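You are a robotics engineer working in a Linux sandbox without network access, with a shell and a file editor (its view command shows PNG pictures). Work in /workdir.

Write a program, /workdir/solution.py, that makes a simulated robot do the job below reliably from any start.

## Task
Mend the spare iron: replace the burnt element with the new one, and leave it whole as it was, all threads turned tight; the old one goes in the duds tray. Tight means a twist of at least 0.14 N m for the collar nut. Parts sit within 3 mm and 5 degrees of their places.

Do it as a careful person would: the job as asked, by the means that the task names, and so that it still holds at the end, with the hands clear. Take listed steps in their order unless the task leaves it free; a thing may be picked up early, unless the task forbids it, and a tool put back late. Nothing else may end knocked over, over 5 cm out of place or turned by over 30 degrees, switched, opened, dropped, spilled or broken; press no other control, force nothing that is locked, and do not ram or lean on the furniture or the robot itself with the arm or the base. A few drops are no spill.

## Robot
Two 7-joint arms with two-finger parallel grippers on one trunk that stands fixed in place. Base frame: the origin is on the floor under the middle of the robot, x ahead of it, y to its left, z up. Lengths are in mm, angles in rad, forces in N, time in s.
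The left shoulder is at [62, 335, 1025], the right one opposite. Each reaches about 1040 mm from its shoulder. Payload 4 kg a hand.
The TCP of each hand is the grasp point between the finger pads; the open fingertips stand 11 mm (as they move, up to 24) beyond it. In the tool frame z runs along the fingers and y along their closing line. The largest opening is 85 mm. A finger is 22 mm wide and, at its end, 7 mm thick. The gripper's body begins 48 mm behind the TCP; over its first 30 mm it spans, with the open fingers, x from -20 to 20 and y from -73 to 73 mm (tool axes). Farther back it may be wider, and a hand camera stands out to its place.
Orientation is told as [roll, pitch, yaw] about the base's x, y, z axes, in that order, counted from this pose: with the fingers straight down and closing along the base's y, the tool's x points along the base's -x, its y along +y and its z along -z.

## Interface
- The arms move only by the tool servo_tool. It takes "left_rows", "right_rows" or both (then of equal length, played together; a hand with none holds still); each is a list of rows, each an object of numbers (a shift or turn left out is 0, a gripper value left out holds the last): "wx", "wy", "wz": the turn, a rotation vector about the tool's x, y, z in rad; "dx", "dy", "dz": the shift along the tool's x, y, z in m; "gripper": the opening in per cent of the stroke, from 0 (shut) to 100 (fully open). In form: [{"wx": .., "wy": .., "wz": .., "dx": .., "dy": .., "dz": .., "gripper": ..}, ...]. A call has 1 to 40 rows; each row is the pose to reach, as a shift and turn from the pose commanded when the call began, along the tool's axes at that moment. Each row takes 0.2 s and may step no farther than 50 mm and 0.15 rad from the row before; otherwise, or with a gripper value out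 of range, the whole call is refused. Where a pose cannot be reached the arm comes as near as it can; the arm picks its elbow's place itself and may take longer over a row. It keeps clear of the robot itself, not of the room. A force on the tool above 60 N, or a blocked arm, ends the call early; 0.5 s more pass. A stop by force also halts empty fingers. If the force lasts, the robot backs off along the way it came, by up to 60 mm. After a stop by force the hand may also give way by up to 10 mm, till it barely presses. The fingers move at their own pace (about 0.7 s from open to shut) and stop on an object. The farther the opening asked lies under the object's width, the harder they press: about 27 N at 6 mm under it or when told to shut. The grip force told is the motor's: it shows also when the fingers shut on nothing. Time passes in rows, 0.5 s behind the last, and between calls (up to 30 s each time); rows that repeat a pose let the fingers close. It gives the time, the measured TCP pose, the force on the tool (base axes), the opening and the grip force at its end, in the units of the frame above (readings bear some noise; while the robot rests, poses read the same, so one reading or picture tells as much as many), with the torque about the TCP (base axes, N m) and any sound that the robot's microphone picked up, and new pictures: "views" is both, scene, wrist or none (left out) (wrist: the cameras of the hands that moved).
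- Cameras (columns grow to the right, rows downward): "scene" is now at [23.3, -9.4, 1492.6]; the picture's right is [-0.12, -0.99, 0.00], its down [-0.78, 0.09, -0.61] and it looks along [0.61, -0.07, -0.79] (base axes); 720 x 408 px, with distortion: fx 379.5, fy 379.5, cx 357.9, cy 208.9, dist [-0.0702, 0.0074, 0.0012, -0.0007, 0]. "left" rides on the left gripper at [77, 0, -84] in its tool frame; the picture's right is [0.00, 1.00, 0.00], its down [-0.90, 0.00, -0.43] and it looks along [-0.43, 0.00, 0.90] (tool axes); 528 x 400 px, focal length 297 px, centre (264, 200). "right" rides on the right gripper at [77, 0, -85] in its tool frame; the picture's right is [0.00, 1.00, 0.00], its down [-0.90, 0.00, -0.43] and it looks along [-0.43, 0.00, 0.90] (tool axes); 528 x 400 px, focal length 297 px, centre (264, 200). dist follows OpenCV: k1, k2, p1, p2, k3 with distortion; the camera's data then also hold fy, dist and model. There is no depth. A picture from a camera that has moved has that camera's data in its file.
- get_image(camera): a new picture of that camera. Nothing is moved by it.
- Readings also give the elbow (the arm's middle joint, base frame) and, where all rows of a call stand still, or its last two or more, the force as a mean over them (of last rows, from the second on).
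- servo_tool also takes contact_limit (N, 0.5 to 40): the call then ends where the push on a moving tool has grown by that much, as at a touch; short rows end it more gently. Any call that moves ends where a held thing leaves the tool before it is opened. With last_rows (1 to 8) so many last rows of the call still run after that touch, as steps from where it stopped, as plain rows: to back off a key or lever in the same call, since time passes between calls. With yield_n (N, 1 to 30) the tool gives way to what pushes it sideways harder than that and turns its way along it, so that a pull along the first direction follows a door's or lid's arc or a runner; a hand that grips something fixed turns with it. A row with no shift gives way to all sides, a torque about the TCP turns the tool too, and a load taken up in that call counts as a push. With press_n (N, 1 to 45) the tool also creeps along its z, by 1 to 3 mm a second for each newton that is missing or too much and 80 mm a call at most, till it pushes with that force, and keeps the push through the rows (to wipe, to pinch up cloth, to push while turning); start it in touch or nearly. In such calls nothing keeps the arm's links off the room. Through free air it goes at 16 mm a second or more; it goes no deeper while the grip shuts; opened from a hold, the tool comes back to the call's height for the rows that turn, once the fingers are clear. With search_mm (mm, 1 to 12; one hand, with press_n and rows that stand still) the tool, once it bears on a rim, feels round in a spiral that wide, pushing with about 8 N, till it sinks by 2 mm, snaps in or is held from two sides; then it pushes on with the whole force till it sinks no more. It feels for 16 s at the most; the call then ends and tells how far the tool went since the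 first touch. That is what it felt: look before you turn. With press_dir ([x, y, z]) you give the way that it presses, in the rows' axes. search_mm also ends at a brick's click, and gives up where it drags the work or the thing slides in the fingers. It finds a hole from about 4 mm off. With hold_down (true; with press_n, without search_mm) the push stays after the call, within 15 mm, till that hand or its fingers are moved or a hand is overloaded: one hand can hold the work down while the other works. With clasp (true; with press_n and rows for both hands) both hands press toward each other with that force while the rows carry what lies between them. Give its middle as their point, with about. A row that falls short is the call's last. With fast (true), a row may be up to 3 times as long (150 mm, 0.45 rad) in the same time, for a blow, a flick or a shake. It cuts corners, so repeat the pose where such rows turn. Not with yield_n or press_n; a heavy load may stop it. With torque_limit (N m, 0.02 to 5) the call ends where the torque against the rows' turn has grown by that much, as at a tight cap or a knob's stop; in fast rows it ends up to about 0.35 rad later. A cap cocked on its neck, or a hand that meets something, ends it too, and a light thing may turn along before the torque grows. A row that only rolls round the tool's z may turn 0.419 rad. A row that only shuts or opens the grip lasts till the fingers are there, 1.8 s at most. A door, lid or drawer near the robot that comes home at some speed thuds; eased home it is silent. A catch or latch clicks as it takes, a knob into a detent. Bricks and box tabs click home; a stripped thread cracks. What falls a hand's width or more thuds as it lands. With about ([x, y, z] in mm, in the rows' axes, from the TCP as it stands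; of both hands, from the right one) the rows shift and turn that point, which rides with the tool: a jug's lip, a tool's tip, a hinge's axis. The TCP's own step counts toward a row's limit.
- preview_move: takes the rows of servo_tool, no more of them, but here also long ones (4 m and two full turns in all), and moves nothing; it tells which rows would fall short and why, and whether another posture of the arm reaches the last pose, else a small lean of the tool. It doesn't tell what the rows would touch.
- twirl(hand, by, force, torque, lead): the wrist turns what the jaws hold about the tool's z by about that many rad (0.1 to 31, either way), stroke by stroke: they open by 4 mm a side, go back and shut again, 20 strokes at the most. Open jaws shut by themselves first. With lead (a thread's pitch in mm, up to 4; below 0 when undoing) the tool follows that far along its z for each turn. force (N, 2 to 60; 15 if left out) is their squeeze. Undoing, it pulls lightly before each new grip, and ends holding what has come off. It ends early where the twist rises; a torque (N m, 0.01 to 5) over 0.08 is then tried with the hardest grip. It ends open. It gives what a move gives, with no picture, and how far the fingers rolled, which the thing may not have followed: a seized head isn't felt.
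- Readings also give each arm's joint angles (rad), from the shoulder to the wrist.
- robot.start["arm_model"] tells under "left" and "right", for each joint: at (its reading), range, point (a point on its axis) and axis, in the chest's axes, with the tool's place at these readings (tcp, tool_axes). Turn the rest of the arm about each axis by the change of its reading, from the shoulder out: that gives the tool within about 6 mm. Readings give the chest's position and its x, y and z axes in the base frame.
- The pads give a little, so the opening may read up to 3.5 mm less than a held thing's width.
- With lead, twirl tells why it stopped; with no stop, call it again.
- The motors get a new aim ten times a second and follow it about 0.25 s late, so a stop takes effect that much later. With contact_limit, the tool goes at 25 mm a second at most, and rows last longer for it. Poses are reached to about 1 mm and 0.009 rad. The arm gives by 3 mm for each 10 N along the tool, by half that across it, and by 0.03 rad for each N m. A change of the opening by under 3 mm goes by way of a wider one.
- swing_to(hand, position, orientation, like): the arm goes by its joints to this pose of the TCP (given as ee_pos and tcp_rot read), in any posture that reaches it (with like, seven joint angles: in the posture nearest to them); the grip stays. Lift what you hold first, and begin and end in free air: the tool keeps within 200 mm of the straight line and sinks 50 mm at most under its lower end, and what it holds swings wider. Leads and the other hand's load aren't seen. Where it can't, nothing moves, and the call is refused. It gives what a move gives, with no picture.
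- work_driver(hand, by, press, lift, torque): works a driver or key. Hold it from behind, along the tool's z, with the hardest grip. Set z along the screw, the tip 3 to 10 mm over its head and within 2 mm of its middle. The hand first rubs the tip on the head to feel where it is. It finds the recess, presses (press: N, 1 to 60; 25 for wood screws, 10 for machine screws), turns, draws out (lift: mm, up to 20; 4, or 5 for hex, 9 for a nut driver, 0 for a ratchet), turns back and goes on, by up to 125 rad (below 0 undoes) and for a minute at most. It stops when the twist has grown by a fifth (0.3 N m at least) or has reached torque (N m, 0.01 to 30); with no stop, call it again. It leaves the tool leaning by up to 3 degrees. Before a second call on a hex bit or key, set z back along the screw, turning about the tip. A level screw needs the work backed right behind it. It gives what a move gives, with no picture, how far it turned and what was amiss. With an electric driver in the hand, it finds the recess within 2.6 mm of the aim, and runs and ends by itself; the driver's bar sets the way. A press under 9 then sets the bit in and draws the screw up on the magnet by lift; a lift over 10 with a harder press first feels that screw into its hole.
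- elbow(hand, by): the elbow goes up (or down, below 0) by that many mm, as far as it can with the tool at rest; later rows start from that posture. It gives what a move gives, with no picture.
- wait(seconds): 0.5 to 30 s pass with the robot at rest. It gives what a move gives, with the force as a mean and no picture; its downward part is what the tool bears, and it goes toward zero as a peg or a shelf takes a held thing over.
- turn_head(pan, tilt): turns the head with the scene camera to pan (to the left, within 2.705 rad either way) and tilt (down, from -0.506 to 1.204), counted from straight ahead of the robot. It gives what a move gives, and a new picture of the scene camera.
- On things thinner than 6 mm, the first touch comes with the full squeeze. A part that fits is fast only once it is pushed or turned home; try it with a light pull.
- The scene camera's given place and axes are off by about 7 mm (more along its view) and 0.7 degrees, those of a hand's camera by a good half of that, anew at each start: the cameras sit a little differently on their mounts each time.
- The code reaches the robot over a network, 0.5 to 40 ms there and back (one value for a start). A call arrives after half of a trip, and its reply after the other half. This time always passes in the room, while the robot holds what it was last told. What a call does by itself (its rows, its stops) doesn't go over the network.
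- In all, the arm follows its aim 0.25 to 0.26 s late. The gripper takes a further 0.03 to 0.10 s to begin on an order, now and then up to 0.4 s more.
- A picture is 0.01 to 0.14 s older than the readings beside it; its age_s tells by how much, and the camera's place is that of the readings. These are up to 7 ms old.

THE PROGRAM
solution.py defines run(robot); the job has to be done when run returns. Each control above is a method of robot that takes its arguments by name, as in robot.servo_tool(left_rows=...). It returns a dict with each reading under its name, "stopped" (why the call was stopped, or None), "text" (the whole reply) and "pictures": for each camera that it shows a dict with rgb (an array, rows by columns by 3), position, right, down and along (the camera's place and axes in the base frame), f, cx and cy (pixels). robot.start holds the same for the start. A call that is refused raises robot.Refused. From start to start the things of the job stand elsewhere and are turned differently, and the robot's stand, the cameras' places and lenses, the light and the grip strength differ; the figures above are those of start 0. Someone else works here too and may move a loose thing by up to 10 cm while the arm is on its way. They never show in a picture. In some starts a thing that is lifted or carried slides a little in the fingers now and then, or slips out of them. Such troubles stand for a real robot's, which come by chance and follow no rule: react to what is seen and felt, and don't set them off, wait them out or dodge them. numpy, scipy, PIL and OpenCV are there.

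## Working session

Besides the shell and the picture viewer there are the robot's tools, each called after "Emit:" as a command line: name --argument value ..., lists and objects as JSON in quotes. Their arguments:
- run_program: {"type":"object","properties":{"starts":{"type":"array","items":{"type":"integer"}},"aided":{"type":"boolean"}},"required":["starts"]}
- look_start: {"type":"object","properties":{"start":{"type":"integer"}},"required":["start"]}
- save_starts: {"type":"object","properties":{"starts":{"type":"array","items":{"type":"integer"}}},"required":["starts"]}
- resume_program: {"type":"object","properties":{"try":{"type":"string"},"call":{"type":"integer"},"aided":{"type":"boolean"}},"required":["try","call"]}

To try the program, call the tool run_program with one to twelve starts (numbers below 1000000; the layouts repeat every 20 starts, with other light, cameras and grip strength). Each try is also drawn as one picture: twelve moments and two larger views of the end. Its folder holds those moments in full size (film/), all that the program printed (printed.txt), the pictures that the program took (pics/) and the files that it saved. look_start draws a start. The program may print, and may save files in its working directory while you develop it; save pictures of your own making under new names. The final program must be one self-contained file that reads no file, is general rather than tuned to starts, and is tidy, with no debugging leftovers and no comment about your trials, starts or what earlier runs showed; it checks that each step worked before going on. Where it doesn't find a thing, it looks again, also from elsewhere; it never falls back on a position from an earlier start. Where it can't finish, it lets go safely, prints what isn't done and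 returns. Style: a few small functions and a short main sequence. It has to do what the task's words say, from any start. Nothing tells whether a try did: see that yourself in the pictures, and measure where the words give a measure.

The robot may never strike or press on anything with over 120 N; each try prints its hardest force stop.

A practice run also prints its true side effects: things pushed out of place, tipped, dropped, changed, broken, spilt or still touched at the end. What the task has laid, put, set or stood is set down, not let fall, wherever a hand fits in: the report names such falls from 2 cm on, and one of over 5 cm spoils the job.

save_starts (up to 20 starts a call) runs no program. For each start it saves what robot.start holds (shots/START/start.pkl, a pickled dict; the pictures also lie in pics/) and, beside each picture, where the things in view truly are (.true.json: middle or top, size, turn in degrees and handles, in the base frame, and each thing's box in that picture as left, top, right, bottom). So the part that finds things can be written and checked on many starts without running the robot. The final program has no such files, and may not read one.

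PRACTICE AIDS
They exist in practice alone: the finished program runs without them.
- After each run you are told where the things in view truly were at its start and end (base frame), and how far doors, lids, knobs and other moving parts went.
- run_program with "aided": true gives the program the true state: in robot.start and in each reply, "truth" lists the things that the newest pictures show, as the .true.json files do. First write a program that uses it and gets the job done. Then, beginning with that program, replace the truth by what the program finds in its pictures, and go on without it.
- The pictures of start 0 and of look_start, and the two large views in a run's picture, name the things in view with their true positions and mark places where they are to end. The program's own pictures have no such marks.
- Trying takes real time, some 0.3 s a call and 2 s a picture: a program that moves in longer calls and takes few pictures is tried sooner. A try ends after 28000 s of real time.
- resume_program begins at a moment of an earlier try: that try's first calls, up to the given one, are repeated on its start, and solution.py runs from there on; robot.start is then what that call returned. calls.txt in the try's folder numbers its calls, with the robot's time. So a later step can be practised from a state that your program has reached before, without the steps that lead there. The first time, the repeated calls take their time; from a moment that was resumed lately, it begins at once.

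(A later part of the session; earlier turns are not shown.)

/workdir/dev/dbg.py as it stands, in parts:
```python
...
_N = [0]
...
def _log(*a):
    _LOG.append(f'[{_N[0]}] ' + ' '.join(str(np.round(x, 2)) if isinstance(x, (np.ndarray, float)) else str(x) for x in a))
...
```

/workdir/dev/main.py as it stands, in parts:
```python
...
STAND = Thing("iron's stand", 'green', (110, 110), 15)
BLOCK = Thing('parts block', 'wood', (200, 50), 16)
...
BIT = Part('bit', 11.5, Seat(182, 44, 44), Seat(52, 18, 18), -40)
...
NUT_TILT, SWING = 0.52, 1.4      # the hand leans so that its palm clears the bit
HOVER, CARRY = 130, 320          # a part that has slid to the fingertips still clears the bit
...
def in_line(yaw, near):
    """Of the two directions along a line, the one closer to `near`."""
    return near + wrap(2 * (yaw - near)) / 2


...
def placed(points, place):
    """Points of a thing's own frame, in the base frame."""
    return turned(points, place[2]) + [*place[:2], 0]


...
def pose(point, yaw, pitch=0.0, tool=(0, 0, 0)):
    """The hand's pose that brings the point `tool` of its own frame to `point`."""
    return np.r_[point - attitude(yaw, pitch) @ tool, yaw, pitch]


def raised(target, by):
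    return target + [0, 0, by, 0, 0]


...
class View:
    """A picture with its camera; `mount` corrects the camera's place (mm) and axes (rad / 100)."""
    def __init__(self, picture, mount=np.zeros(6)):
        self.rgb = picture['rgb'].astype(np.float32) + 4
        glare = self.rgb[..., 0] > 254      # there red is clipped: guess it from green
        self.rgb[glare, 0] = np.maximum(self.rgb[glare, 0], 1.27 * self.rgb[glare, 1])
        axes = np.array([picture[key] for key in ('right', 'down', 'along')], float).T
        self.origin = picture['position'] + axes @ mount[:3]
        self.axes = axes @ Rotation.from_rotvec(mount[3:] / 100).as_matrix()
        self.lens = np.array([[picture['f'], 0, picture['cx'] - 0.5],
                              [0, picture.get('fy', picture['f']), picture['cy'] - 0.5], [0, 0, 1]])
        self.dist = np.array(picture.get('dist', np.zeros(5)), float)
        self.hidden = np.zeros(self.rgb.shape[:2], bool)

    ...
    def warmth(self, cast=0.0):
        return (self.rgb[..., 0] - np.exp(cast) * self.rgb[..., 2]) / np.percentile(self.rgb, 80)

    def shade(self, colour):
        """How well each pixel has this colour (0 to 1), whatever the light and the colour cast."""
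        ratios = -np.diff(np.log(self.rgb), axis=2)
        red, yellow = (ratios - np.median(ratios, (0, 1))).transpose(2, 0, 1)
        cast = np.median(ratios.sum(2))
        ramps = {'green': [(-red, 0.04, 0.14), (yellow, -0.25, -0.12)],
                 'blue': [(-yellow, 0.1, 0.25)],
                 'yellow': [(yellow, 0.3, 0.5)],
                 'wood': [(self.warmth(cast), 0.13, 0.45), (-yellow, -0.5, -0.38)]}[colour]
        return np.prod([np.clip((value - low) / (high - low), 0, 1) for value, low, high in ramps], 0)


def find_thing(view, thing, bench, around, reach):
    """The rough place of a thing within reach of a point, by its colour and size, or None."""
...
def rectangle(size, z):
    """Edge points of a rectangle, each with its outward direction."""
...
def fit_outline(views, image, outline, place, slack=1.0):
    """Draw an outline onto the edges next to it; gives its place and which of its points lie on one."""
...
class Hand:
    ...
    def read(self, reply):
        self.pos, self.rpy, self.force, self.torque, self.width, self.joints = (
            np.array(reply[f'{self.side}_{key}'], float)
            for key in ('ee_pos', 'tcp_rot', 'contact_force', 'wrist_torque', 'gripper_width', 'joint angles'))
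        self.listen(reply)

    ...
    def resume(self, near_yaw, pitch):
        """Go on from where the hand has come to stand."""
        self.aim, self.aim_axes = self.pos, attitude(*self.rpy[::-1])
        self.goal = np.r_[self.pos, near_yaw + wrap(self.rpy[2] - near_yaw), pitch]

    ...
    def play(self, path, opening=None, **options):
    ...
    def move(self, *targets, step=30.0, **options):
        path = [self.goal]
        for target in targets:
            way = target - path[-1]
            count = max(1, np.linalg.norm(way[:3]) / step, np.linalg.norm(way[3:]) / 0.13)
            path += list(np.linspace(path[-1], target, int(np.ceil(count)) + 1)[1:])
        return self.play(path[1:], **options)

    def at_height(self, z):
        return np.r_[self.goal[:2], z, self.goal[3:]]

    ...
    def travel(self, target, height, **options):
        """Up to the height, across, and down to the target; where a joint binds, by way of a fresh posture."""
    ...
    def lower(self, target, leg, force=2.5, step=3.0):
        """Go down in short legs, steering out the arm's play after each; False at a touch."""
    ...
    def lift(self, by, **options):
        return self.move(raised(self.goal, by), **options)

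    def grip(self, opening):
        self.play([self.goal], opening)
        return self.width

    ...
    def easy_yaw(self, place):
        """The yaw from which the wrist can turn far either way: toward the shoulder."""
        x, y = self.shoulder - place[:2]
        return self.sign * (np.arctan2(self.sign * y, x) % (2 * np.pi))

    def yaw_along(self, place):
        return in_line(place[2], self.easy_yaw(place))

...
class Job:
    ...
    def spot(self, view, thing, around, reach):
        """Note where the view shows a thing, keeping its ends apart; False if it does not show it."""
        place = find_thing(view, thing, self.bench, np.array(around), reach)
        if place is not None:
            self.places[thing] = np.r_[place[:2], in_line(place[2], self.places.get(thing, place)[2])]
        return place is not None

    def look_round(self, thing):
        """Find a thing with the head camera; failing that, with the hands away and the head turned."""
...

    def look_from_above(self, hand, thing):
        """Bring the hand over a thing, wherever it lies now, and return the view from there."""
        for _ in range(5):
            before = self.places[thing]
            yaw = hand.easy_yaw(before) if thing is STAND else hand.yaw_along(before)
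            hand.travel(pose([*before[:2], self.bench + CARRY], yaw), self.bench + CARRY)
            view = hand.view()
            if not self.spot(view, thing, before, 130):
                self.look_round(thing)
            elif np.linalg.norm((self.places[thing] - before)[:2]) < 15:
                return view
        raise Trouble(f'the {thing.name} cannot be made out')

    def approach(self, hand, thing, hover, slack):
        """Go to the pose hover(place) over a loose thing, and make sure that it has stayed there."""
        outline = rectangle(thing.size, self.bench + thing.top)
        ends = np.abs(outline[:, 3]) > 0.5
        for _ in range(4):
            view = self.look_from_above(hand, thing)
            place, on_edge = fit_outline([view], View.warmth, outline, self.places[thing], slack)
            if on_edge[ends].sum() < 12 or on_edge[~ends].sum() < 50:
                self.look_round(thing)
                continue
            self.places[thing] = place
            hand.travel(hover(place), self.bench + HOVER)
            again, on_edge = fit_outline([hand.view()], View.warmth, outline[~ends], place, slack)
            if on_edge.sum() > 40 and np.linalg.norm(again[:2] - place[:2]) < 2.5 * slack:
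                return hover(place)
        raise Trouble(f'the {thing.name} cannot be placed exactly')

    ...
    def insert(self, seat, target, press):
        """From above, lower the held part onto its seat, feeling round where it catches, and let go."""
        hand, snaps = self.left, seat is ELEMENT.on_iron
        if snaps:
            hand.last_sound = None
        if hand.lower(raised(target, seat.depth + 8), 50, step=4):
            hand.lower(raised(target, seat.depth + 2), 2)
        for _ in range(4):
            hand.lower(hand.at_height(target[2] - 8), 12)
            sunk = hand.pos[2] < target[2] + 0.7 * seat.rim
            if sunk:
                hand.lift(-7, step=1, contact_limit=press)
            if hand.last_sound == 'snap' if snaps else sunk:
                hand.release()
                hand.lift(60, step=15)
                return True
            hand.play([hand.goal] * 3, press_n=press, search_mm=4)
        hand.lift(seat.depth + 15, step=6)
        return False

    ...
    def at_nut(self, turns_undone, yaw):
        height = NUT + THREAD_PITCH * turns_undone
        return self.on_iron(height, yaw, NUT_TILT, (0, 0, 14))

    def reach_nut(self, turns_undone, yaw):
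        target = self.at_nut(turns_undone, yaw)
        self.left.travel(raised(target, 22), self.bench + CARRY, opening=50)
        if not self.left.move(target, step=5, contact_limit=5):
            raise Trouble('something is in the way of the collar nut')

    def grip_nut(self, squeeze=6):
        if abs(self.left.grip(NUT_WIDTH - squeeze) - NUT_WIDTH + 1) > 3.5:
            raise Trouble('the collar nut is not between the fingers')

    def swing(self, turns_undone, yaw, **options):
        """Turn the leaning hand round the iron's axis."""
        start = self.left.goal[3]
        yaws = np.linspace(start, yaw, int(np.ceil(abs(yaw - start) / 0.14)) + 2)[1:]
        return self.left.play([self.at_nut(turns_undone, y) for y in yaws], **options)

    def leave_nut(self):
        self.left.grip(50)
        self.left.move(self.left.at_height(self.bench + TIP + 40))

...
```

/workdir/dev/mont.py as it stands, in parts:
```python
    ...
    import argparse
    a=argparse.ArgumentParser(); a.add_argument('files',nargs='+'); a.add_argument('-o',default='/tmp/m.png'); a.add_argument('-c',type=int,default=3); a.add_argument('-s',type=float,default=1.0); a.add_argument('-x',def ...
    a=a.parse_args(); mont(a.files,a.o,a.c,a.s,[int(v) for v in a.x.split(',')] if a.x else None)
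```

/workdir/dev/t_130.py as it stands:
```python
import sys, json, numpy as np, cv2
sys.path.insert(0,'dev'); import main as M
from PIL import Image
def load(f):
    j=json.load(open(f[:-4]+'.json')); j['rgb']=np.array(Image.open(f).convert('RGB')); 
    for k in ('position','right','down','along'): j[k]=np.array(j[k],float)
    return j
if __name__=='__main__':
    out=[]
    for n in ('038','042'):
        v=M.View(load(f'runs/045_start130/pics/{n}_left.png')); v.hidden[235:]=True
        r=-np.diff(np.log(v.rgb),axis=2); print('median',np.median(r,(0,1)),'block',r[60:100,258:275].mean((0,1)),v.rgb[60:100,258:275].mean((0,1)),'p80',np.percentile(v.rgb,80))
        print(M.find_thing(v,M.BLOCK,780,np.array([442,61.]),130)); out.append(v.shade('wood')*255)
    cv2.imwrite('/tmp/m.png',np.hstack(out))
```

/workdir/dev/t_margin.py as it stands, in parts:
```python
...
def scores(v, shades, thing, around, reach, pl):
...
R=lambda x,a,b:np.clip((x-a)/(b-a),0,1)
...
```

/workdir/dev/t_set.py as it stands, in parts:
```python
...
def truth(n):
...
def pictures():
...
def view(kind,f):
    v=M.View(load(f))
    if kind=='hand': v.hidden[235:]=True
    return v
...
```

```bash
cd /workdir
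cat > dev/t_margin2.py <<'E'
from t_margin import *
kind=sys.argv[1]; np.set_printoptions(precision=2,suppress=True)
def woods(v):
    ratios=-np.diff(np.log(v.rgb),axis=2); red,yellow=(ratios-np.median(ratios,(0,1))).transpose(2,0,1); cast=np.median(ratios.sum(2))
    w=v.warmth(cast); ny=R(-yellow,-.5,-.38); b=v.rgb.mean(2)/np.percentile(v.rgb,80)
    return [R(w*b,.14,.5)*ny,R(w*b,.16,.5)*ny]
for thing in (M.BLOCK,M.STAND,M.TRAY):
    out=[]
    for k,n,f,th in pictures():
        T=truth(n)
        if k!=kind or th not in (None,thing): continue
        v=view(k,f); area=(T[thing],130) if k=='hand' else ((np.array([450,0.]),450) if thing is M.STAND else (T[M.STAND],350))
        out.append((n,*scores(v,woods(v) if thing is M.BLOCK else [v.shade(thing.colour)],thing,area[0],area[1],T[thing])))
    t,fa,nn=(np.array([o[i] for o in out]) for i in (1,2,3))
    print(kind,thing.name,len(out),'true',np.percentile(t,[0,2,10,50],axis=0).T,'false',np.percentile(fa,[50,90,100],axis=0).T,'min gap',(t-fa).min(0),'worst',[out[i][0] for i in np.argsort(t[:,0])[:3]],flush=True)
E
(python dev/t_margin2.py hand > /tmp/h.txt 2>&1; python dev/t_margin2.py scene > /tmp/s.txt 2>&1) > /dev/null 2>&1 &
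cat dev/x1.py; sed -n '250,298p' runs/045_start126/calls.txt 2>/dev/null| head -1;  sed -n '238,286p' runs/044_start126/calls.txt | awk '{printf "%s:%s ", $1, $2}'
```

```text
def _run(robot):
    job = Job(robot); hand = job.left
    job.bench = 779.8; job.places = {STAND: np.array([350.0, -5.0, 0]), BLOCK: np.array([354, 116, 0.21])}
    hand.resume(hand.easy_yaw(job.places[STAND]), 0.0)
    def say(tag):
        r = robot.servo_tool(left_rows=[hand.row(hand.goal, None)] * 3); hand.read(r)
        T = {t['name']: t for t in r['truth']}
        print(tag, hand.last_sound, hand.pos, hand.force, [(T[n]['centre'], T[n]['tilt']) for n in ('new element', 'hollow copper bit', 'steel barrel') if n in T])
    say('start')
    target = job.on_iron(TIP - PALM, hand.goal[3])
    hand.lower(raised(target, -8), 24, force=6, step=1); say('touch')
    hand.move(raised(hand.goal, -2), step=0.5); say('deeper')
    c = hand.goal
    for d in ([1.5, 0], [-1.5, 0], [0, 1.5], [0, -1.5], [0, 0]):
        hand.move(c + [*d, 0, 0, 0], step=0.7); say(str(d))
    hand.move(raised(hand.goal, -3), step=0.5); say('deeper')
    hand.move(raised(target, 15), step=5); say('off')
    hand.move(hand.at_height(job.bench + TIP + 40))
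    middle = hand.easy_yaw(job.places[STAND])
    job.reach_nut(0, middle - SWING)
    for o in (26, 20, 12, 0, 26):
        r = robot.servo_tool(left_rows=[hand.row(hand.goal, o)] * 5); print('opening', o, r['left_gripper_width'], r['left_gripper_force'])
    tw = []
    for yaw in hand.goal[3] + 0.012 * np.arange(0, 40):
        hand.play([job.at_nut(0, yaw)] * 3)
        lever = np.r_[hand.pos[:2] - job.places[STAND][:2], 0] / 1000
        tw.append((hand.torque + np.cross(lever, hand.force))[2])
    print(np.round(tw, 2), hand.last_sound)
    hand.grip(50)
    job.leave_nut()
    job.touch_tip(); say('after press')
238:394.1 239:395.3 240:396.6 241:398.2 242:399.3 243:401.6 244:403.8 245:404.5 246:407.8 247:409.4 248:410.1 249:411.5 250:416.2 251:417.2 252:421.9 253:423.4 254:428.2 255:429.1 256:433.8 257:434.8 258:439.5 259:440.8 260:445.6 261:446.7 262:451.4 263:452.4 264:457.1 265:458.7 266:463.4 267:464.4 268:469.1 269:470.2 270:475.0 271:475.9 272:480.6 273:482.1 274:485.9 275:487.0 276:488.1 277:489.3 278:490.4 279:491.5 280:492.4 281:493.4 282:494.7 283:495.6 284:501.2 285:502.1 286:503.2 
```

```bash
cd /workdir; cat > dev/x12.py <<'E'

def _run(robot):
    job = Job(robot); hand = job.left
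    job.bench = 780.0; job.places = {STAND: np.array([550.0, 95.0, 0]), BLOCK: np.array([526, 253, -0.12])}
    hand.resume(hand.easy_yaw(job.places[STAND]), 0.0)
    last = {}
    f = robot.servo_tool
    def g(**kw):
        r = f(**kw); last.update({t['name']: t for t in r['truth']}); return r
    robot.servo_tool = g
    nut = lambda: (last['collar nut']['centre'], last['collar nut']['yaw'])
    middle = hand.easy_yaw(job.places[STAND])
    job.reach_nut(0, middle + SWING); print('before', nut())
    job.grip_nut(); tw = []
    for yaw in hand.goal[3] - 0.04 * np.arange(0, 14):
        hand.play([job.at_nut(0, yaw)] * 3)
        lever = np.r_[hand.pos[:2] - job.places[STAND][:2], 0] / 1000
        tw.append((round((hand.torque + np.cross(lever, hand.force))[2], 2), nut()[1]))
    print('tighten', [(float(a), b) for a, b in tw])
    hand.grip(44); job.swing(0, middle - 0.5); job.grip_nut(); tw = []
    for yaw in hand.goal[3] + 0.025 * np.arange(0, 20):
        hand.play([job.at_nut(0, yaw)] * 3)
        lever = np.r_[hand.pos[:2] - job.places[STAND][:2], 0] / 1000
        tw.append((round((hand.torque + np.cross(lever, hand.force))[2], 2), nut()[1]))
    print('undo', [(float(a), b) for a, b in tw])
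    job.leave_nut()
E
cat dev/main.py dev/dbg.py dev/x12.py > solution.py
```

```text
(no output)
```

Emit:
resume_program --try "045_start131" --call 295 --aided true

```text
start 131: the program ran to its end; ended at 530 s after 1 calls; force stops 0; side effects: none; picture: runs/046_start131/film.png
truly, at the start (base frame, mm): hollow copper bit middle [550.0, 95.0, 964.0], turned -90.0 degrees; steel barrel middle [550.0, 95.0, 945.0], turned -90.0 degrees; new element middle [446.0, 263.0, 819.0], turned -97.0 degrees; collar nut middle [550.0, 95.0, 913.0], turned -90.0 degrees; duds top [499.0, -52.0, 784.0], turned -84.0 degrees; duds tray middle [499.0, -52.0, 792.0], turned -84.0 degrees; iron parts block middle [526.0, 253.0, 797.0], turned -97.0 degrees; spare iron stand middle [550.0, 95.0, 847.0], turned -90.0 degrees; parts scale tare button middle [686.0, -200.0, 799.0], slid to -0.0 (shut 0.0, open 2.0)
truly, at the end (base frame, mm): hollow copper bit middle [550.0, 95.0, 964.0], turned -88.0 degrees; steel barrel middle [550.0, 95.0, 945.0], turned -89.0 degrees; new element middle [550.0, 95.0, 937.0], turned -97.0 degrees; collar nut middle [550.0, 95.0, 913.0], turned 110.0 degrees; burnt element middle [509.0, -46.0, 790.0], turned 67.0 degrees; duds top [499.0, -52.0, 784.0], turned -84.0 degrees; spare iron stand middle [550.0, 95.0, 847.0], turned -90.0 degrees; iron parts block middle [525.0, 254.0, 797.0], turned -98.0 degrees; duds tray middle [499.0, -52.0, 792.0], turned -84.0 degrees; bench rag middle [823.0, 134.0, 783.0], its own corners [[657.0, 303.0, 784.0], [655.0, -20.0, 783.0], [978.0, -29.0, 784.0], [981.0, 295.0, 783.0]], 100% lying open; scrap tray middle [705.0, -500.0, 791.0], turned -90.0 degrees;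 parts scale middle [772.0, -145.0, 789.0], turned -90.0 degrees
truly, parts that move: parts scale tare button slides from 0 (shut) to 2 (open) mm: -0 at the start, -0 to -0 on the way, -0 at the end; left table drawer slides from 0 (shut) to 320 (open) mm: 0 at the start, 0 to 0 on the way, 0 at the end
CRASH Refused('row 1 steps farther than a row can; nothing moved')
```

```bash
cd /workdir; sed -i 's/hand.resume(hand.easy_yaw(job.places\[STAND\]), 0.0)/hand.resume(hand.easy_yaw(job.places[STAND]), hand.rpy[1])/' dev/x12.py; cat dev/main.py dev/dbg.py dev/x12.py > solution.py; cat /tmp/h.txt /tmp/s.txt
```

```text
hand parts block 82 true [[0.65 0.75 0.81 0.84]
 [0.64 0.74 0.82 0.85]] false [[0.18 0.21 0.24]
 [0.18 0.21 0.24]] min gap [0.42 0.41] worst [130, 132, 75]
hand iron's stand 82 true [[0.74 0.76 0.82 0.9 ]] false [[0.28 0.3  0.3 ]] min gap [0.44] worst [83, 123, 78]
hand duds tray 81 true [[0.68 0.69 0.72 0.82]] false [[0.05 0.1  0.14]] min gap [0.57] worst [66, 126, 74]
scene parts block 122 true [[0.72 0.73 0.76 0.81]
 [0.74 0.76 0.78 0.82]] false [[0.19 0.26 0.43]
 [0.18 0.25 0.43]] min gap [0.28 0.31] worst [76, 78, 19]
scene iron's stand 122 true [[1.1  1.11 1.13 1.16]] false [[0.31 0.36 0.54]] min gap [0.57] worst [56, 18, 117]
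scene duds tray 122 true [[0.74 0.75 0.8  0.86]] false [[0.12 0.18 0.28]] min gap [0.52] worst [46, 3, 30]
```

Emit:
resume_program --try "045_start131" --call 295 --aided true

```text
start 131: the program ran to its end; ended at 586 s after 42 calls; force stops 0; side effects: none; picture: runs/047_start131/film.png
truly, at the start (base frame, mm): hollow copper bit middle [550.0, 95.0, 964.0], turned -90.0 degrees; steel barrel middle [550.0, 95.0, 945.0], turned -90.0 degrees; new element middle [446.0, 263.0, 819.0], turned -97.0 degrees; collar nut middle [550.0, 95.0, 913.0], turned -90.0 degrees; duds top [499.0, -52.0, 784.0], turned -84.0 degrees; duds tray middle [499.0, -52.0, 792.0], turned -84.0 degrees; iron parts block middle [526.0, 253.0, 797.0], turned -97.0 degrees; spare iron stand middle [550.0, 95.0, 847.0], turned -90.0 degrees; parts scale tare button middle [686.0, -200.0, 799.0], slid to -0.0 (shut 0.0, open 2.0)
truly, at the end (base frame, mm): hollow copper bit middle [550.0, 95.0, 964.0], turned -88.0 degrees; steel barrel middle [550.0, 95.0, 945.0], turned -89.0 degrees; collar nut middle [550.0, 95.0, 913.0], turned 136.0 degrees; burnt element middle [509.0, -46.0, 790.0], turned 67.0 degrees; duds top [499.0, -52.0, 784.0], turned -84.0 degrees; spare iron stand middle [550.0, 95.0, 847.0], turned -90.0 degrees; iron parts block middle [525.0, 254.0, 797.0], turned -98.0 degrees; duds tray middle [499.0, -52.0, 792.0], turned -84.0 degrees; bench rag middle [823.0, 134.0, 783.0], its own corners [[657.0, 303.0, 784.0], [655.0, -20.0, 783.0], [978.0, -29.0, 784.0], [981.0, 295.0, 783.0]], 100% lying open; scrap tray middle [705.0, -500.0, 791.0], turned -90.0 degrees; parts scale middle [772.0, -145.0, 789.0], turned -90.0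 degrees
truly, parts that move: parts scale tare button slides from 0 (shut) to 2 (open) mm: -0 at the start, -0 to -0 on the way, -0 at the end
before ([550.0, 95.0, 913.0], 110.0)
tighten [(0.07, 110.0), (0.58, 109.0), (0.59, 109.0), (0.46, 109.0), (0.52, 109.0), (0.44, 109.0), (0.37, 109.0), (0.24, 109.0), (0.28, 109.0), (0.35, 109.0), (0.46, 109.0), (0.59, 109.0), (0.52, 109.0), (0.54, 109.0)]
undo [(-0.06, 110.0), (-0.1, 110.0), (-0.21, 112.0), (-0.21, 113.0), (-0.23, 114.0), (-0.21, 116.0), (-0.12, 117.0), (-0.18, 119.0), (-0.12, 120.0), (-0.13, 121.0), (-0.08, 123.0), (-0.12, 124.0), (-0.16, 126.0), (-0.11, 127.0), (-0.11, 129.0), (-0.05, 130.0), (-0.11, 131.0), (-0.05, 133.0), (-0.04, 134.0), (-0.05, 136.0)]
```

```bash
cd /workdir; cp dev/final_v6.py solution.py
python - <<'E'
s=open('/workdir/dev/main.py').read()
s=s.replace("""1.27 * self.rgb[glare, 1])
""","""1.27 * self.rgb[glare, 1])
        self.rgb /= np.percentile(self.rgb, 80)
""")
s=s.replace("return (self.rgb[..., 0] - np.exp(cast) * self.rgb[..., 2]) / np.percentile(self.rgb, 80)","return self.rgb[..., 0] - np.exp(cast) * self.rgb[..., 2]")
s=s.replace("'wood': [(self.warmth(cast), 0.13, 0.45), (-yellow, -0.5, -0.38)]}","'wood': [(self.warmth(cast) * self.rgb.mean(2), 0.14, 0.48), (-yellow, -0.5, -0.38)]}")
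open('/workdir/dev/main.py','w').write(s)
E
diff dev/final_v6.py dev/main.py
cat > dev/t_edges.py <<'E'
from t_set import *
import cv2; cv2.setNumThreads(1)
np.set_printoptions(precision=2,suppress=True,linewidth=200)
kind=sys.argv[1]
for thing,slack in ((M.BLOCK,1.),(M.TRAY,3.)):
    rows=[]
    for k,n,f,th in pictures():
        T=truth(n)
        if k!=kind or th not in (None,thing): continue
        v=view(k,f); area=(T[thing]+[25,-20,0],130) if k=='hand' else (T[M.STAND],350)
        p=M.find_thing(v,thing,780,*area)
        if p is None: print('NONE',n,f); continue
        r=[n,np.linalg.norm((p-T[thing])[:2]),abs(M.in_line(p[2],T[thing][2])-T[thing][2])]
        if k=='hand':
            O=M.rectangle(thing.size,780+thing.top); ends=np.abs(O[:,3])>.5
            q,e=M.fit_outline([v],M.View.warmth,O,p,slack); r+=[np.linalg.norm((q-p)[:2]),e[ends].sum(),e[~ends].sum()]
        rows.append(r)
    rows=np.array(rows); print(kind,thing.name,len(rows)); print(np.percentile(rows[:,1:],[0,2,10,50,90,100],axis=0))
    print(rows[np.argsort(-rows[:,1])[:2]]); 
    if kind=='hand': print(rows[np.argsort(rows[:,4])[:3]], rows[np.argsort(rows[:,5])[:3]])
E
(python dev/t_edges.py hand > /tmp/h.txt 2>&1 &); python dev/t_edges.py scene; cat /tmp/h.txt
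```

```text
94a95
>         self.rgb /= np.percentile(self.rgb, 80)
122c123
<         return (self.rgb[..., 0] - np.exp(cast) * self.rgb[..., 2]) / np.percentile(self.rgb, 80)
---
>         return self.rgb[..., 0] - np.exp(cast) * self.rgb[..., 2]
132c133
<                  'wood': [(self.warmth(cast), 0.13, 0.45), (-yellow, -0.5, -0.38)]}[colour]
---
>                  'wood': [(self.warmth(cast) * self.rgb.mean(2), 0.14, 0.48), (-yellow, -0.5, -0.38)]}[colour]
scene parts block 122
[[ 2.    0.  ]
 [ 2.24  0.  ]
 [ 4.01  0.  ]
 [ 9.43  0.01]
 [17.06  0.03]
 [28.86  0.04]]
[[15.   28.86  0.02]
 [71.   27.07  0.  ]]
scene duds tray 122
[[ 1.41  0.  ]
 [ 2.24  0.  ]
 [ 4.27  0.  ]
 [10.54  0.01]
 [19.21  0.03]
 [37.36  0.07]]
[[30.   37.36  0.  ]
 [15.   29.15  0.01]]
hand parts block 82
[[  1.41   0.     0.22  16.    88.  ]
 [  1.41   0.     0.37  17.86  98.  ]
 [  2.24   0.     0.55  20.   116.2 ]
 [  4.12   0.01   1.2   23.   194.5 ]
 [  7.07   0.02   2.01  43.   196.  ]
 [  8.94   0.04   3.21  46.   196.  ]]
[[ 54.     8.94   0.     1.15  23.    98.  ]
 [128.     8.25   0.04   1.72  23.   184.  ]]
[[125.     2.24   0.02   2.67  16.   104.  ]
 [ 75.     2.83   0.02   0.49  16.   131.  ]
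 [ 71.     2.24   0.     0.79  19.   196.  ]] [[132.     1.41   0.01   0.9   27.    88.  ]
 [ 76.     2.24   0.01   0.44  23.    98.  ]
 [ 54.     8.94   0.     1.15  23.    98.  ]]
hand duds tray 81
[[  1.41   0.     0.32  42.    94.  ]
 [  1.41   0.     0.71  48.   120.4 ]
 [  2.24   0.     1.04  82.   124.  ]
 [  4.47   0.01   2.28  86.   126.  ]
 [  7.28   0.03   3.74  86.   126.  ]
 [ 11.31   0.05   5.25  86.   126.  ]]
[[ 72.    11.31   0.03   3.56  86.   126.  ]
 [ 83.    10.63   0.     3.03  86.   126.  ]]
[[103.     4.47   0.     0.86  42.    94.  ]
 [125.     5.1    0.05   4.57  48.   118.  ]
 [124.     5.1    0.01   5.25  48.   126.  ]] [[103.     4.47   0.     0.86  42.    94.  ]
 [125.     5.1    0.05   4.57  48.   118.  ]
 [ 80.     4.47   0.     3.05  82.   122.  ]]
```

```bash
cd /workdir; cat > dev/t_e2.py <<'E'
from t_set import *
import cv2
tiles=[]
for k,n,f,th in pictures():
    if th is not M.BLOCK or n not in (125,75,71,132,76,130): continue
    T=truth(n); v=view(k,f); p=M.find_thing(v,th,780,T[th],130)
    O=M.rectangle(th.size,796); q,e=M.fit_outline([v],M.View.warmth,O,p,1.)
    im=cv2.imread(f); P=M.placed(O[:,:3],q); L=(P-v.origin)@v.axes; px=L[:,:2]/L[:,2:]*v.lens[0,0]+v.lens[:2,2]
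    im=cv2.resize(im,None,fx=2,fy=2,interpolation=cv2.INTER_CUBIC)
    for a,ok in zip(px,e): cv2.circle(im,tuple((a*2+.5).astype(int).tolist()),1,(0,255,0) if ok else (0,0,255),-1)
    t=im[:480,408:648].copy(); cv2.putText(t,str(n),(5,20),0,.7,(255,255,255),2); tiles.append(t)
cv2.imwrite('/tmp/m.png',np.hstack(tiles))
E
python dev/t_e2.py
```

```text
(no output)
```

View /tmp/m.png

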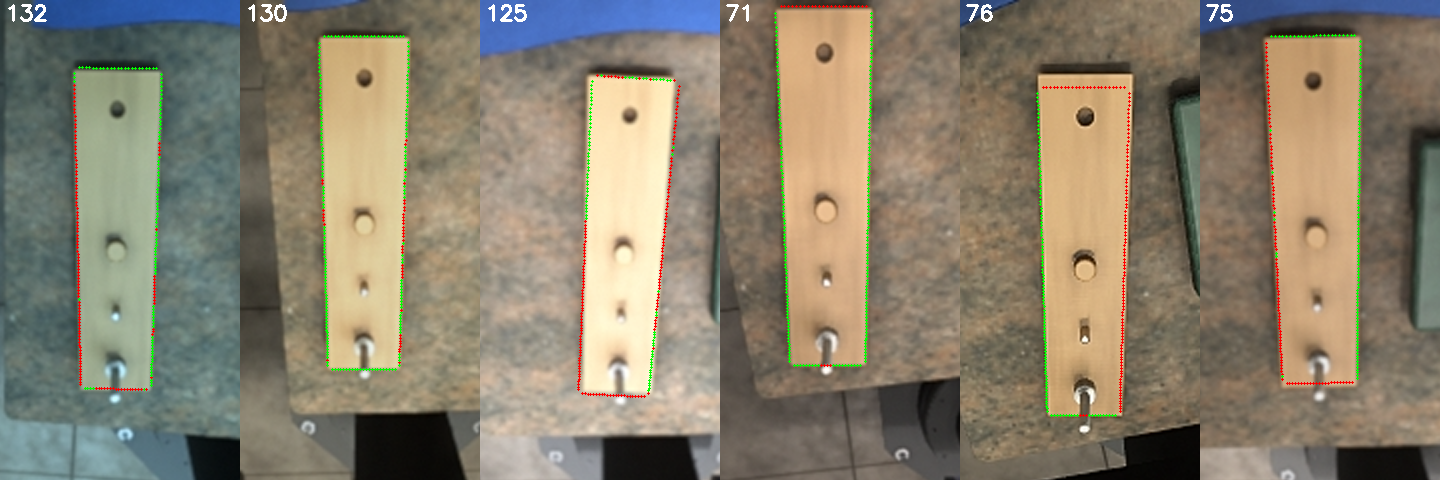

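```bash
cd /workdir; python - <<'E'
import glob,re,numpy as np
D={}
for f in glob.glob('runs/0[234]*_start*/log.txt'):
    if not re.search(r'runs/(02[6-9]|03[0-2]|043)',f): continue
    for l in open(f):
        m=re.search(r'fit .* ends (\d+) sides (\d+) of (\d+)',l)
        if m: D.setdefault(int(m[3]),[]).append((int(m[1]),int(m[2]),int(f.split('start')[1].split('/')[0])))
for k,v in D.items():
    v=np.array(v); print(k,len(v),np.percentile(v[:,:2],[0,1,5,50],axis=0).T.round(), v[np.argsort(v[:,0]+v[:,1])[:3]].tolist())
E
```

```text
432 68 [[169. 177. 184. 214.]
 [ 86.  89.  96. 114.]] [[169, 91, 78], [191, 86, 76], [187, 96, 79]]
242 207 [[ 15.  18.  23.  43.]
 [ 98. 115. 138. 194.]] [[22, 98, 72], [20, 113, 87], [18, 115, 74]]
196 173 [[  0.   0.   0.   0.]
 [ 90.  92.  94. 124.]] [[0, 90, 72], [0, 91, 88], [0, 92, 87]]
212 34 [[ 43.  43.  43.  43.]
 [119. 119. 120. 124.]] [[43, 119, 86], [43, 119, 76], [43, 120, 68]]
126 34 [[  0.   0.   0.   0.]
 [120. 120. 121. 126.]] [[0, 120, 75], [0, 120, 82], [0, 121, 80]]
```

```bash
cd /workdir; python - <<'E'
s=open('/workdir/dev/main.py').read()
def rep(a,b):
    global s
    assert s.count(a)==1,a
    s=s.replace(a,b)
rep('''    def look_from_above(self, hand, thing):
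        """Bring the hand over a thing, wherever it lies now, and return the view from there."""
        for _ in range(5):
            before = self.places[thing]
            yaw = hand.easy_yaw(before) if thing is STAND else hand.yaw_along(before)
            hand.travel(pose([*before[:2], self.bench + CARRY], yaw), self.bench + CARRY)
            view = hand.view()
            if not self.spot(view, thing, before, 130):
                self.look_round(thing)
''','''    def look_from_above(self, hand, thing, skew=0.0):
        """Bring the hand over a thing, wherever it lies now, and return the view from there."""
        for _ in range(5):
            before = self.places[thing]
            yaw = hand.easy_yaw(before) if thing is STAND else hand.yaw_along(before)
            hand.travel(pose([*before[:2], self.bench + CARRY], yaw + skew), self.bench + CARRY)
            view = hand.view()
            if not self.spot(view, thing, before, 130):
                self.look_round(thing)
                skew = -0.35 if skew > 0 else 0.35
''')
rep('''        for _ in range(4):
            view = self.look_from_above(hand, thing)
            place, on_edge''','''        for skew in (0.0, 0.35, -0.35, 0.0):
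            view = self.look_from_above(hand, thing, skew)
            place, on_edge''')
rep('''            hand.lower(hand.at_height(target[2] - 8), 12)
            sunk =''','''            if hand.lower(hand.at_height(target[2] - 8), 12):
                break       # it has met nothing that would bear it
            sunk =''')
rep('''        hand.lift(seat.depth + 15, step=6)
        return False''','''        hand.move(raised(target, hand.goal[2] - target[2] + seat.depth + 15), step=6)
        return False''') if False else None
open('/workdir/dev/main.py','w').write(s)
E
cat > dev/x13.py <<'E'

_spot, _fit, _oi, _n = Job.spot, fit_outline, Job.insert, {'spot': 0, 'fit': 0, 'ins': 0}
def _s(s, view, thing, around, reach):
    if reach == 130:
        _n['spot'] += 1
        if _n['spot'] in (1, 4, 5): _log('!! BLIND', thing.name); return False
    return _spot(s, view, thing, around, reach)
Job.spot = _s
_ap = Job.approach
def _a(s, *a):
    _n['fit'] = 1 + (_N[0] % 2); return _ap(s, *a)
Job.approach = _a
def fit_outline(views, image, outline, place, *a):
    p, e = _fit(views, image, outline, place, *a)
    if _n['fit'] > 0: _n['fit'] -= 1; _log('!! NOFIT'); e = e & False
    return p, e
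def _i(s, seat, target, press):
    if seat is BIT.on_iron and not _n['ins']:
        _n['ins'] = 1; _log('!! ASIDE'); target = target + [30, 0, 0, 0, 0]; s.left.move(np.r_[target[:2], s.left.goal[2:]])
    return _oi(s, seat, target, press)
Job.insert = _i
E
cat dev/main.py dev/dbg.py dev/x13.py > solution.py
```

```text
(no output)
```

Emit:
run_program --starts '[130,132,125]' --aided true

```text
start 130: the program ran to its end; ended at 651 s after 408 calls; force stops 0; side effects: none; picture: runs/048_start130/film.png
truly, at the start (base frame, mm): hollow copper bit middle [450.0, -105.0, 964.0], turned -90.0 degrees; steel barrel middle [450.0, -105.0, 945.0], turned -90.0 degrees; new element middle [362.0, 63.0, 819.0], turned -91.0 degrees; collar nut middle [450.0, -105.0, 913.0], turned -90.0 degrees; duds top [415.0, -273.0, 784.0], turned -91.0 degrees; iron parts block middle [442.0, 61.0, 797.0], turned -91.0 degrees; duds tray middle [415.0, -273.0, 792.0], turned -91.0 degrees; spare iron stand middle [450.0, -105.0, 847.0], turned -90.0 degrees; parts scale tare button middle [586.0, -400.0, 799.0], slid to -0.0 (shut 0.0, open 2.0)
truly, at the end (base frame, mm): hollow copper bit middle [450.0, -105.0, 964.0], turned -78.0 degrees; steel barrel middle [451.0, -105.0, 945.0], turned -89.0 degrees; collar nut middle [450.0, -105.0, 913.0], turned -47.0 degrees; burnt element middle [422.0, -275.0, 790.0], turned 58.0 degrees; duds top [415.0, -273.0, 784.0], turned -91.0 degrees; solid-core lead middle [630.0, -564.0, 782.0], turned 4.0 degrees; solid-core lead middle [630.0, -542.0, 782.0], turned -1.0 degrees; parts scale tare button middle [586.0, -400.0, 799.0], slid to -0.0 (shut 0.0, open 2.0); solid-core lead middle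 [630.0, -520.0, 782.0], turned -6.0 degrees; flux brush middle [634.0, -464.0, 784.0], turned 3.0 degrees; scrap tray middle [605.0, -700.0, 791.0], turned -90.0 degrees; test key middle [725.0, -692.0, 816.0], slid to -0.0 (shut 0.0, open 2.0); duds tray middle [415.0, -273.0, 792.0], turned -91.0 degrees; plug tester middle [745.0, -655.0, 799.0], turned -90.0 degrees; parts scale middle [672.0, -345.0, 789.0], turned -90.0 degrees; left table drawer middle [502.0, -640.0, 671.0], slid to 0.0 (shut 0.0, open 320.0)
truly, parts that move: parts scale tare button slides from 0 (shut) to 2 (open) mm: -0 at the start, -0 to -0 on the way, -0 at the end; test key slides from 0 (shut) to 2 (open) mm: -0 at the start, -0 to -0 on the way, -0 at the end; left table drawer slides from 0 (shut) to 320 (open) mm: 0 at the start, 0 to 0 on the way, 0 at the end
The iron is mended.

start 132: the program ran to its end; ended at 708 s after 443 calls; force stops 0; side effects: none; picture: runs/048_start132/film.png
truly, at the start (base frame, mm): hollow copper bit middle [450.0, 95.0, 964.0], turned -90.0 degrees; steel barrel middle [450.0, 95.0, 945.0], turned -90.0 degrees; new element middle [359.0, 239.0, 819.0], turned -86.0 degrees; collar nut middle [450.0, 95.0, 913.0], turned -90.0 degrees; duds top [422.0, -68.0, 784.0], turned -101.0 degrees; duds tray middle [422.0, -68.0, 792.0], turned -101.0 degrees; iron parts block middle [439.0, 245.0, 797.0], turned -86.0 degrees; spare iron stand middle [450.0, 95.0, 847.0], turned -90.0 degrees; parts scale tare button middle [586.0, -200.0, 799.0], slid to -0.0 (shut 0.0, open 2.0)
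truly, at the end (base frame, mm): hollow copper bit middle [450.0, 95.0, 964.0], turned -94.0 degrees; steel barrel middle [449.0, 95.0, 945.0], turned -88.0 degrees; collar nut middle [450.0, 95.0, 913.0], turned -61.0 degrees; burnt element middle [434.0, -69.0, 790.0], turned 65.0 degrees; duds top [422.0, -68.0, 784.0], turned -101.0 degrees; scrap tray middle [605.0, -500.0, 791.0], turned -90.0 degrees; test key middle [725.0, -492.0, 816.0], slid to -0.0 (shut 0.0, open 2.0); solid-core lead middle [630.0, -364.0, 782.0], turned 4.0 degrees; solid-core lead middle [630.0, -342.0, 782.0], turned -1.0 degrees; plug tester middle [745.0, -455.0, 799.0], turned -90.0 degrees; solid-core lead middle [630.0, -320.0, 782.0], turned -6.0 degrees; iron parts block middle [439.0, 241.0, 797.0], turned -85.0 degrees; left table drawer middle [503.0, -440.0, 671.0], slid to 0.0 (shut 0.0, open 320.0)
truly, parts that move: parts scale tare button slides from 0 (shut) to 2 (open) mm: -0 at the start, -0 to -0 on the way, -0 at the end; test key slides from 0 (shut) to 2 (open) mm: -0 at the start, -0 to -0 on the way, -0 at the end; left table drawer slides from 0 (shut) to 320 (open) mm: 0 at the start, 0 to 0 on the way, 0 at the end
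The iron is mended.

start 125: the program ran to its end; ended at 630 s after 397 calls; force stops 0; side effects: none; picture: runs/048_start125/film.png
truly, at the start (base frame, mm): hollow copper bit middle [500.0, -55.0, 964.0], turned -90.0 degrees; steel barrel middle [500.0, -55.0, 945.0], turned -90.0 degrees; new element middle [414.0, 63.0, 819.0], turned -93.0 degrees; collar nut middle [500.0, -55.0, 913.0], turned -90.0 degrees; duds top [492.0, -204.0, 784.0], turned -114.0 degrees; iron parts block middle [494.0, 59.0, 797.0], turned -93.0 degrees; spare iron stand middle [500.0, -55.0, 847.0], turned -90.0 degrees; duds tray middle [492.0, -204.0, 792.0], turned -114.0 degrees
truly, at the end (base frame, mm): hollow copper bit middle [500.0, -55.0, 964.0], turned -86.0 degrees; steel barrel middle [500.0, -55.0, 945.0], turned -89.0 degrees; collar nut middle [500.0, -55.0, 913.0], turned -41.0 degrees; burnt element middle [499.0, -208.0, 790.0], turned 39.0 degrees; duds top [492.0, -204.0, 784.0], turned -114.0 degrees; scrap tray middle [655.0, -650.0, 791.0], turned -90.0 degrees; solid-core lead middle [680.0, -514.0, 782.0], turned 4.0 degrees; solid-core lead middle [680.0, -492.0, 782.0], turned -1.0 degrees; solid-core lead middle [680.0, -470.0, 782.0], turned -6.0 degrees; parts scale tare button middle [636.0, -350.0, 799.0], slid to -0.0 (shut 0.0, open 2.0); flux brush middle [684.0, -414.0, 784.0], turned 3.0 degrees; test key middle [775.0, -642.0, 816.0], slid to -0.0 (shut 0.0, open 2.0); left table drawer middle [553.0, -590.0, 671.0], slid to 0.0 (shut 0.0, open 320.0)
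truly, parts that move: parts scale tare button slides from 0 (shut) to 2 (open) mm: -0 at the start, -0 to -0 on the way, -0 at the end; left table drawer slides from 0 (shut) to 320 (open) mm: 0 at the start, 0 to 0 on the way, 0 at the end; test key slides from 0 (shut) to 2 (open) mm: -0 at the start, -0 to -0 on the way, -0 at the end
The iron is mended.
```

```bash
cd /workdir; cp dev/main.py solution.py; cp dev/main.py dev/final_v7.py
for s in 130 132 125; do echo == $s; grep -E 'ASIDE|insert|MOVED|IN HAND|went|SWING|JOINTS left' runs/048_start$s/log.txt | sed 's/ left \[.*right \[.*//; s/  */ /g' | cut -c1-150; done
python - <<'E'
import glob,re,numpy as np
v=[]
for f in glob.glob('runs/048_start*/log.txt'):
    for l in open(f):
        m=re.search(r'fit .* ends (\d+) sides (\d+) of 242',l)
        if m: v.append((int(m[1]),int(m[2])))
print(len(v),np.percentile(v,[0,5,50],axis=0).T)
E
```

```text
== 130
[115] insert -> True pop
[151] insert -> True pop
[188] !! MOVED burnt element [ 415. -275. 799. 69.] -> [ 422. -275. 790. 95.]
[228] insert -> True snap
[248] !! ASIDE
[260] insert -> False snap
[285] insert -> True snap
[322] insert -> True snap
[350] t=525.5 l [ 453.1 -105. 961.1] w 17.7 40.9 went: [2.7, -1.4, -16.3] | heard: pop | sank
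[354] insert -> True pop
[408] JOINTS left [-0.65 0.2 -0.67 0.51 -0.59 0.51 -1.34] [1.61 0.98 1.1 1.96 0.05 1.9 2.46]
== 132
[116] insert -> True pop
[156] insert -> True pop
[180] !! MOVED burnt element [427. -67. 800. 68.] -> [434. -69. 790. 95.]
[219] insert -> True snap
[243] !! ASIDE
[255] insert -> False snap
[284] insert -> True snap
[317] insert -> True pop
[384] insert -> True snap
[443] JOINTS left [-0.96 0.12 -1.78 1.17 -0.5 0.33 -2. ] [1.56 1.08 1.06 2.23 0.66 1.75 2.38]
== 125
[116] insert -> True None
[156] insert -> True None
[180] !! MOVED burnt element [ 493. -205. 799. 68.] -> [ 499. -208. 790. 95.]
[220] insert -> True snap
[240] !! ASIDE
[252] insert -> False snap
[277] insert -> True snap
[314] insert -> True snap
[349] insert -> True snap
[397] JOINTS left [-0.51 0.3 -0.61 0.44 -0.59 0.54 -1.38] [1.53 1.05 1.26 1.83 0.2 1.94 2.54]
57 [[ 14.   18.8  24. ]
 [ 66.   75.4 125. ]]
```

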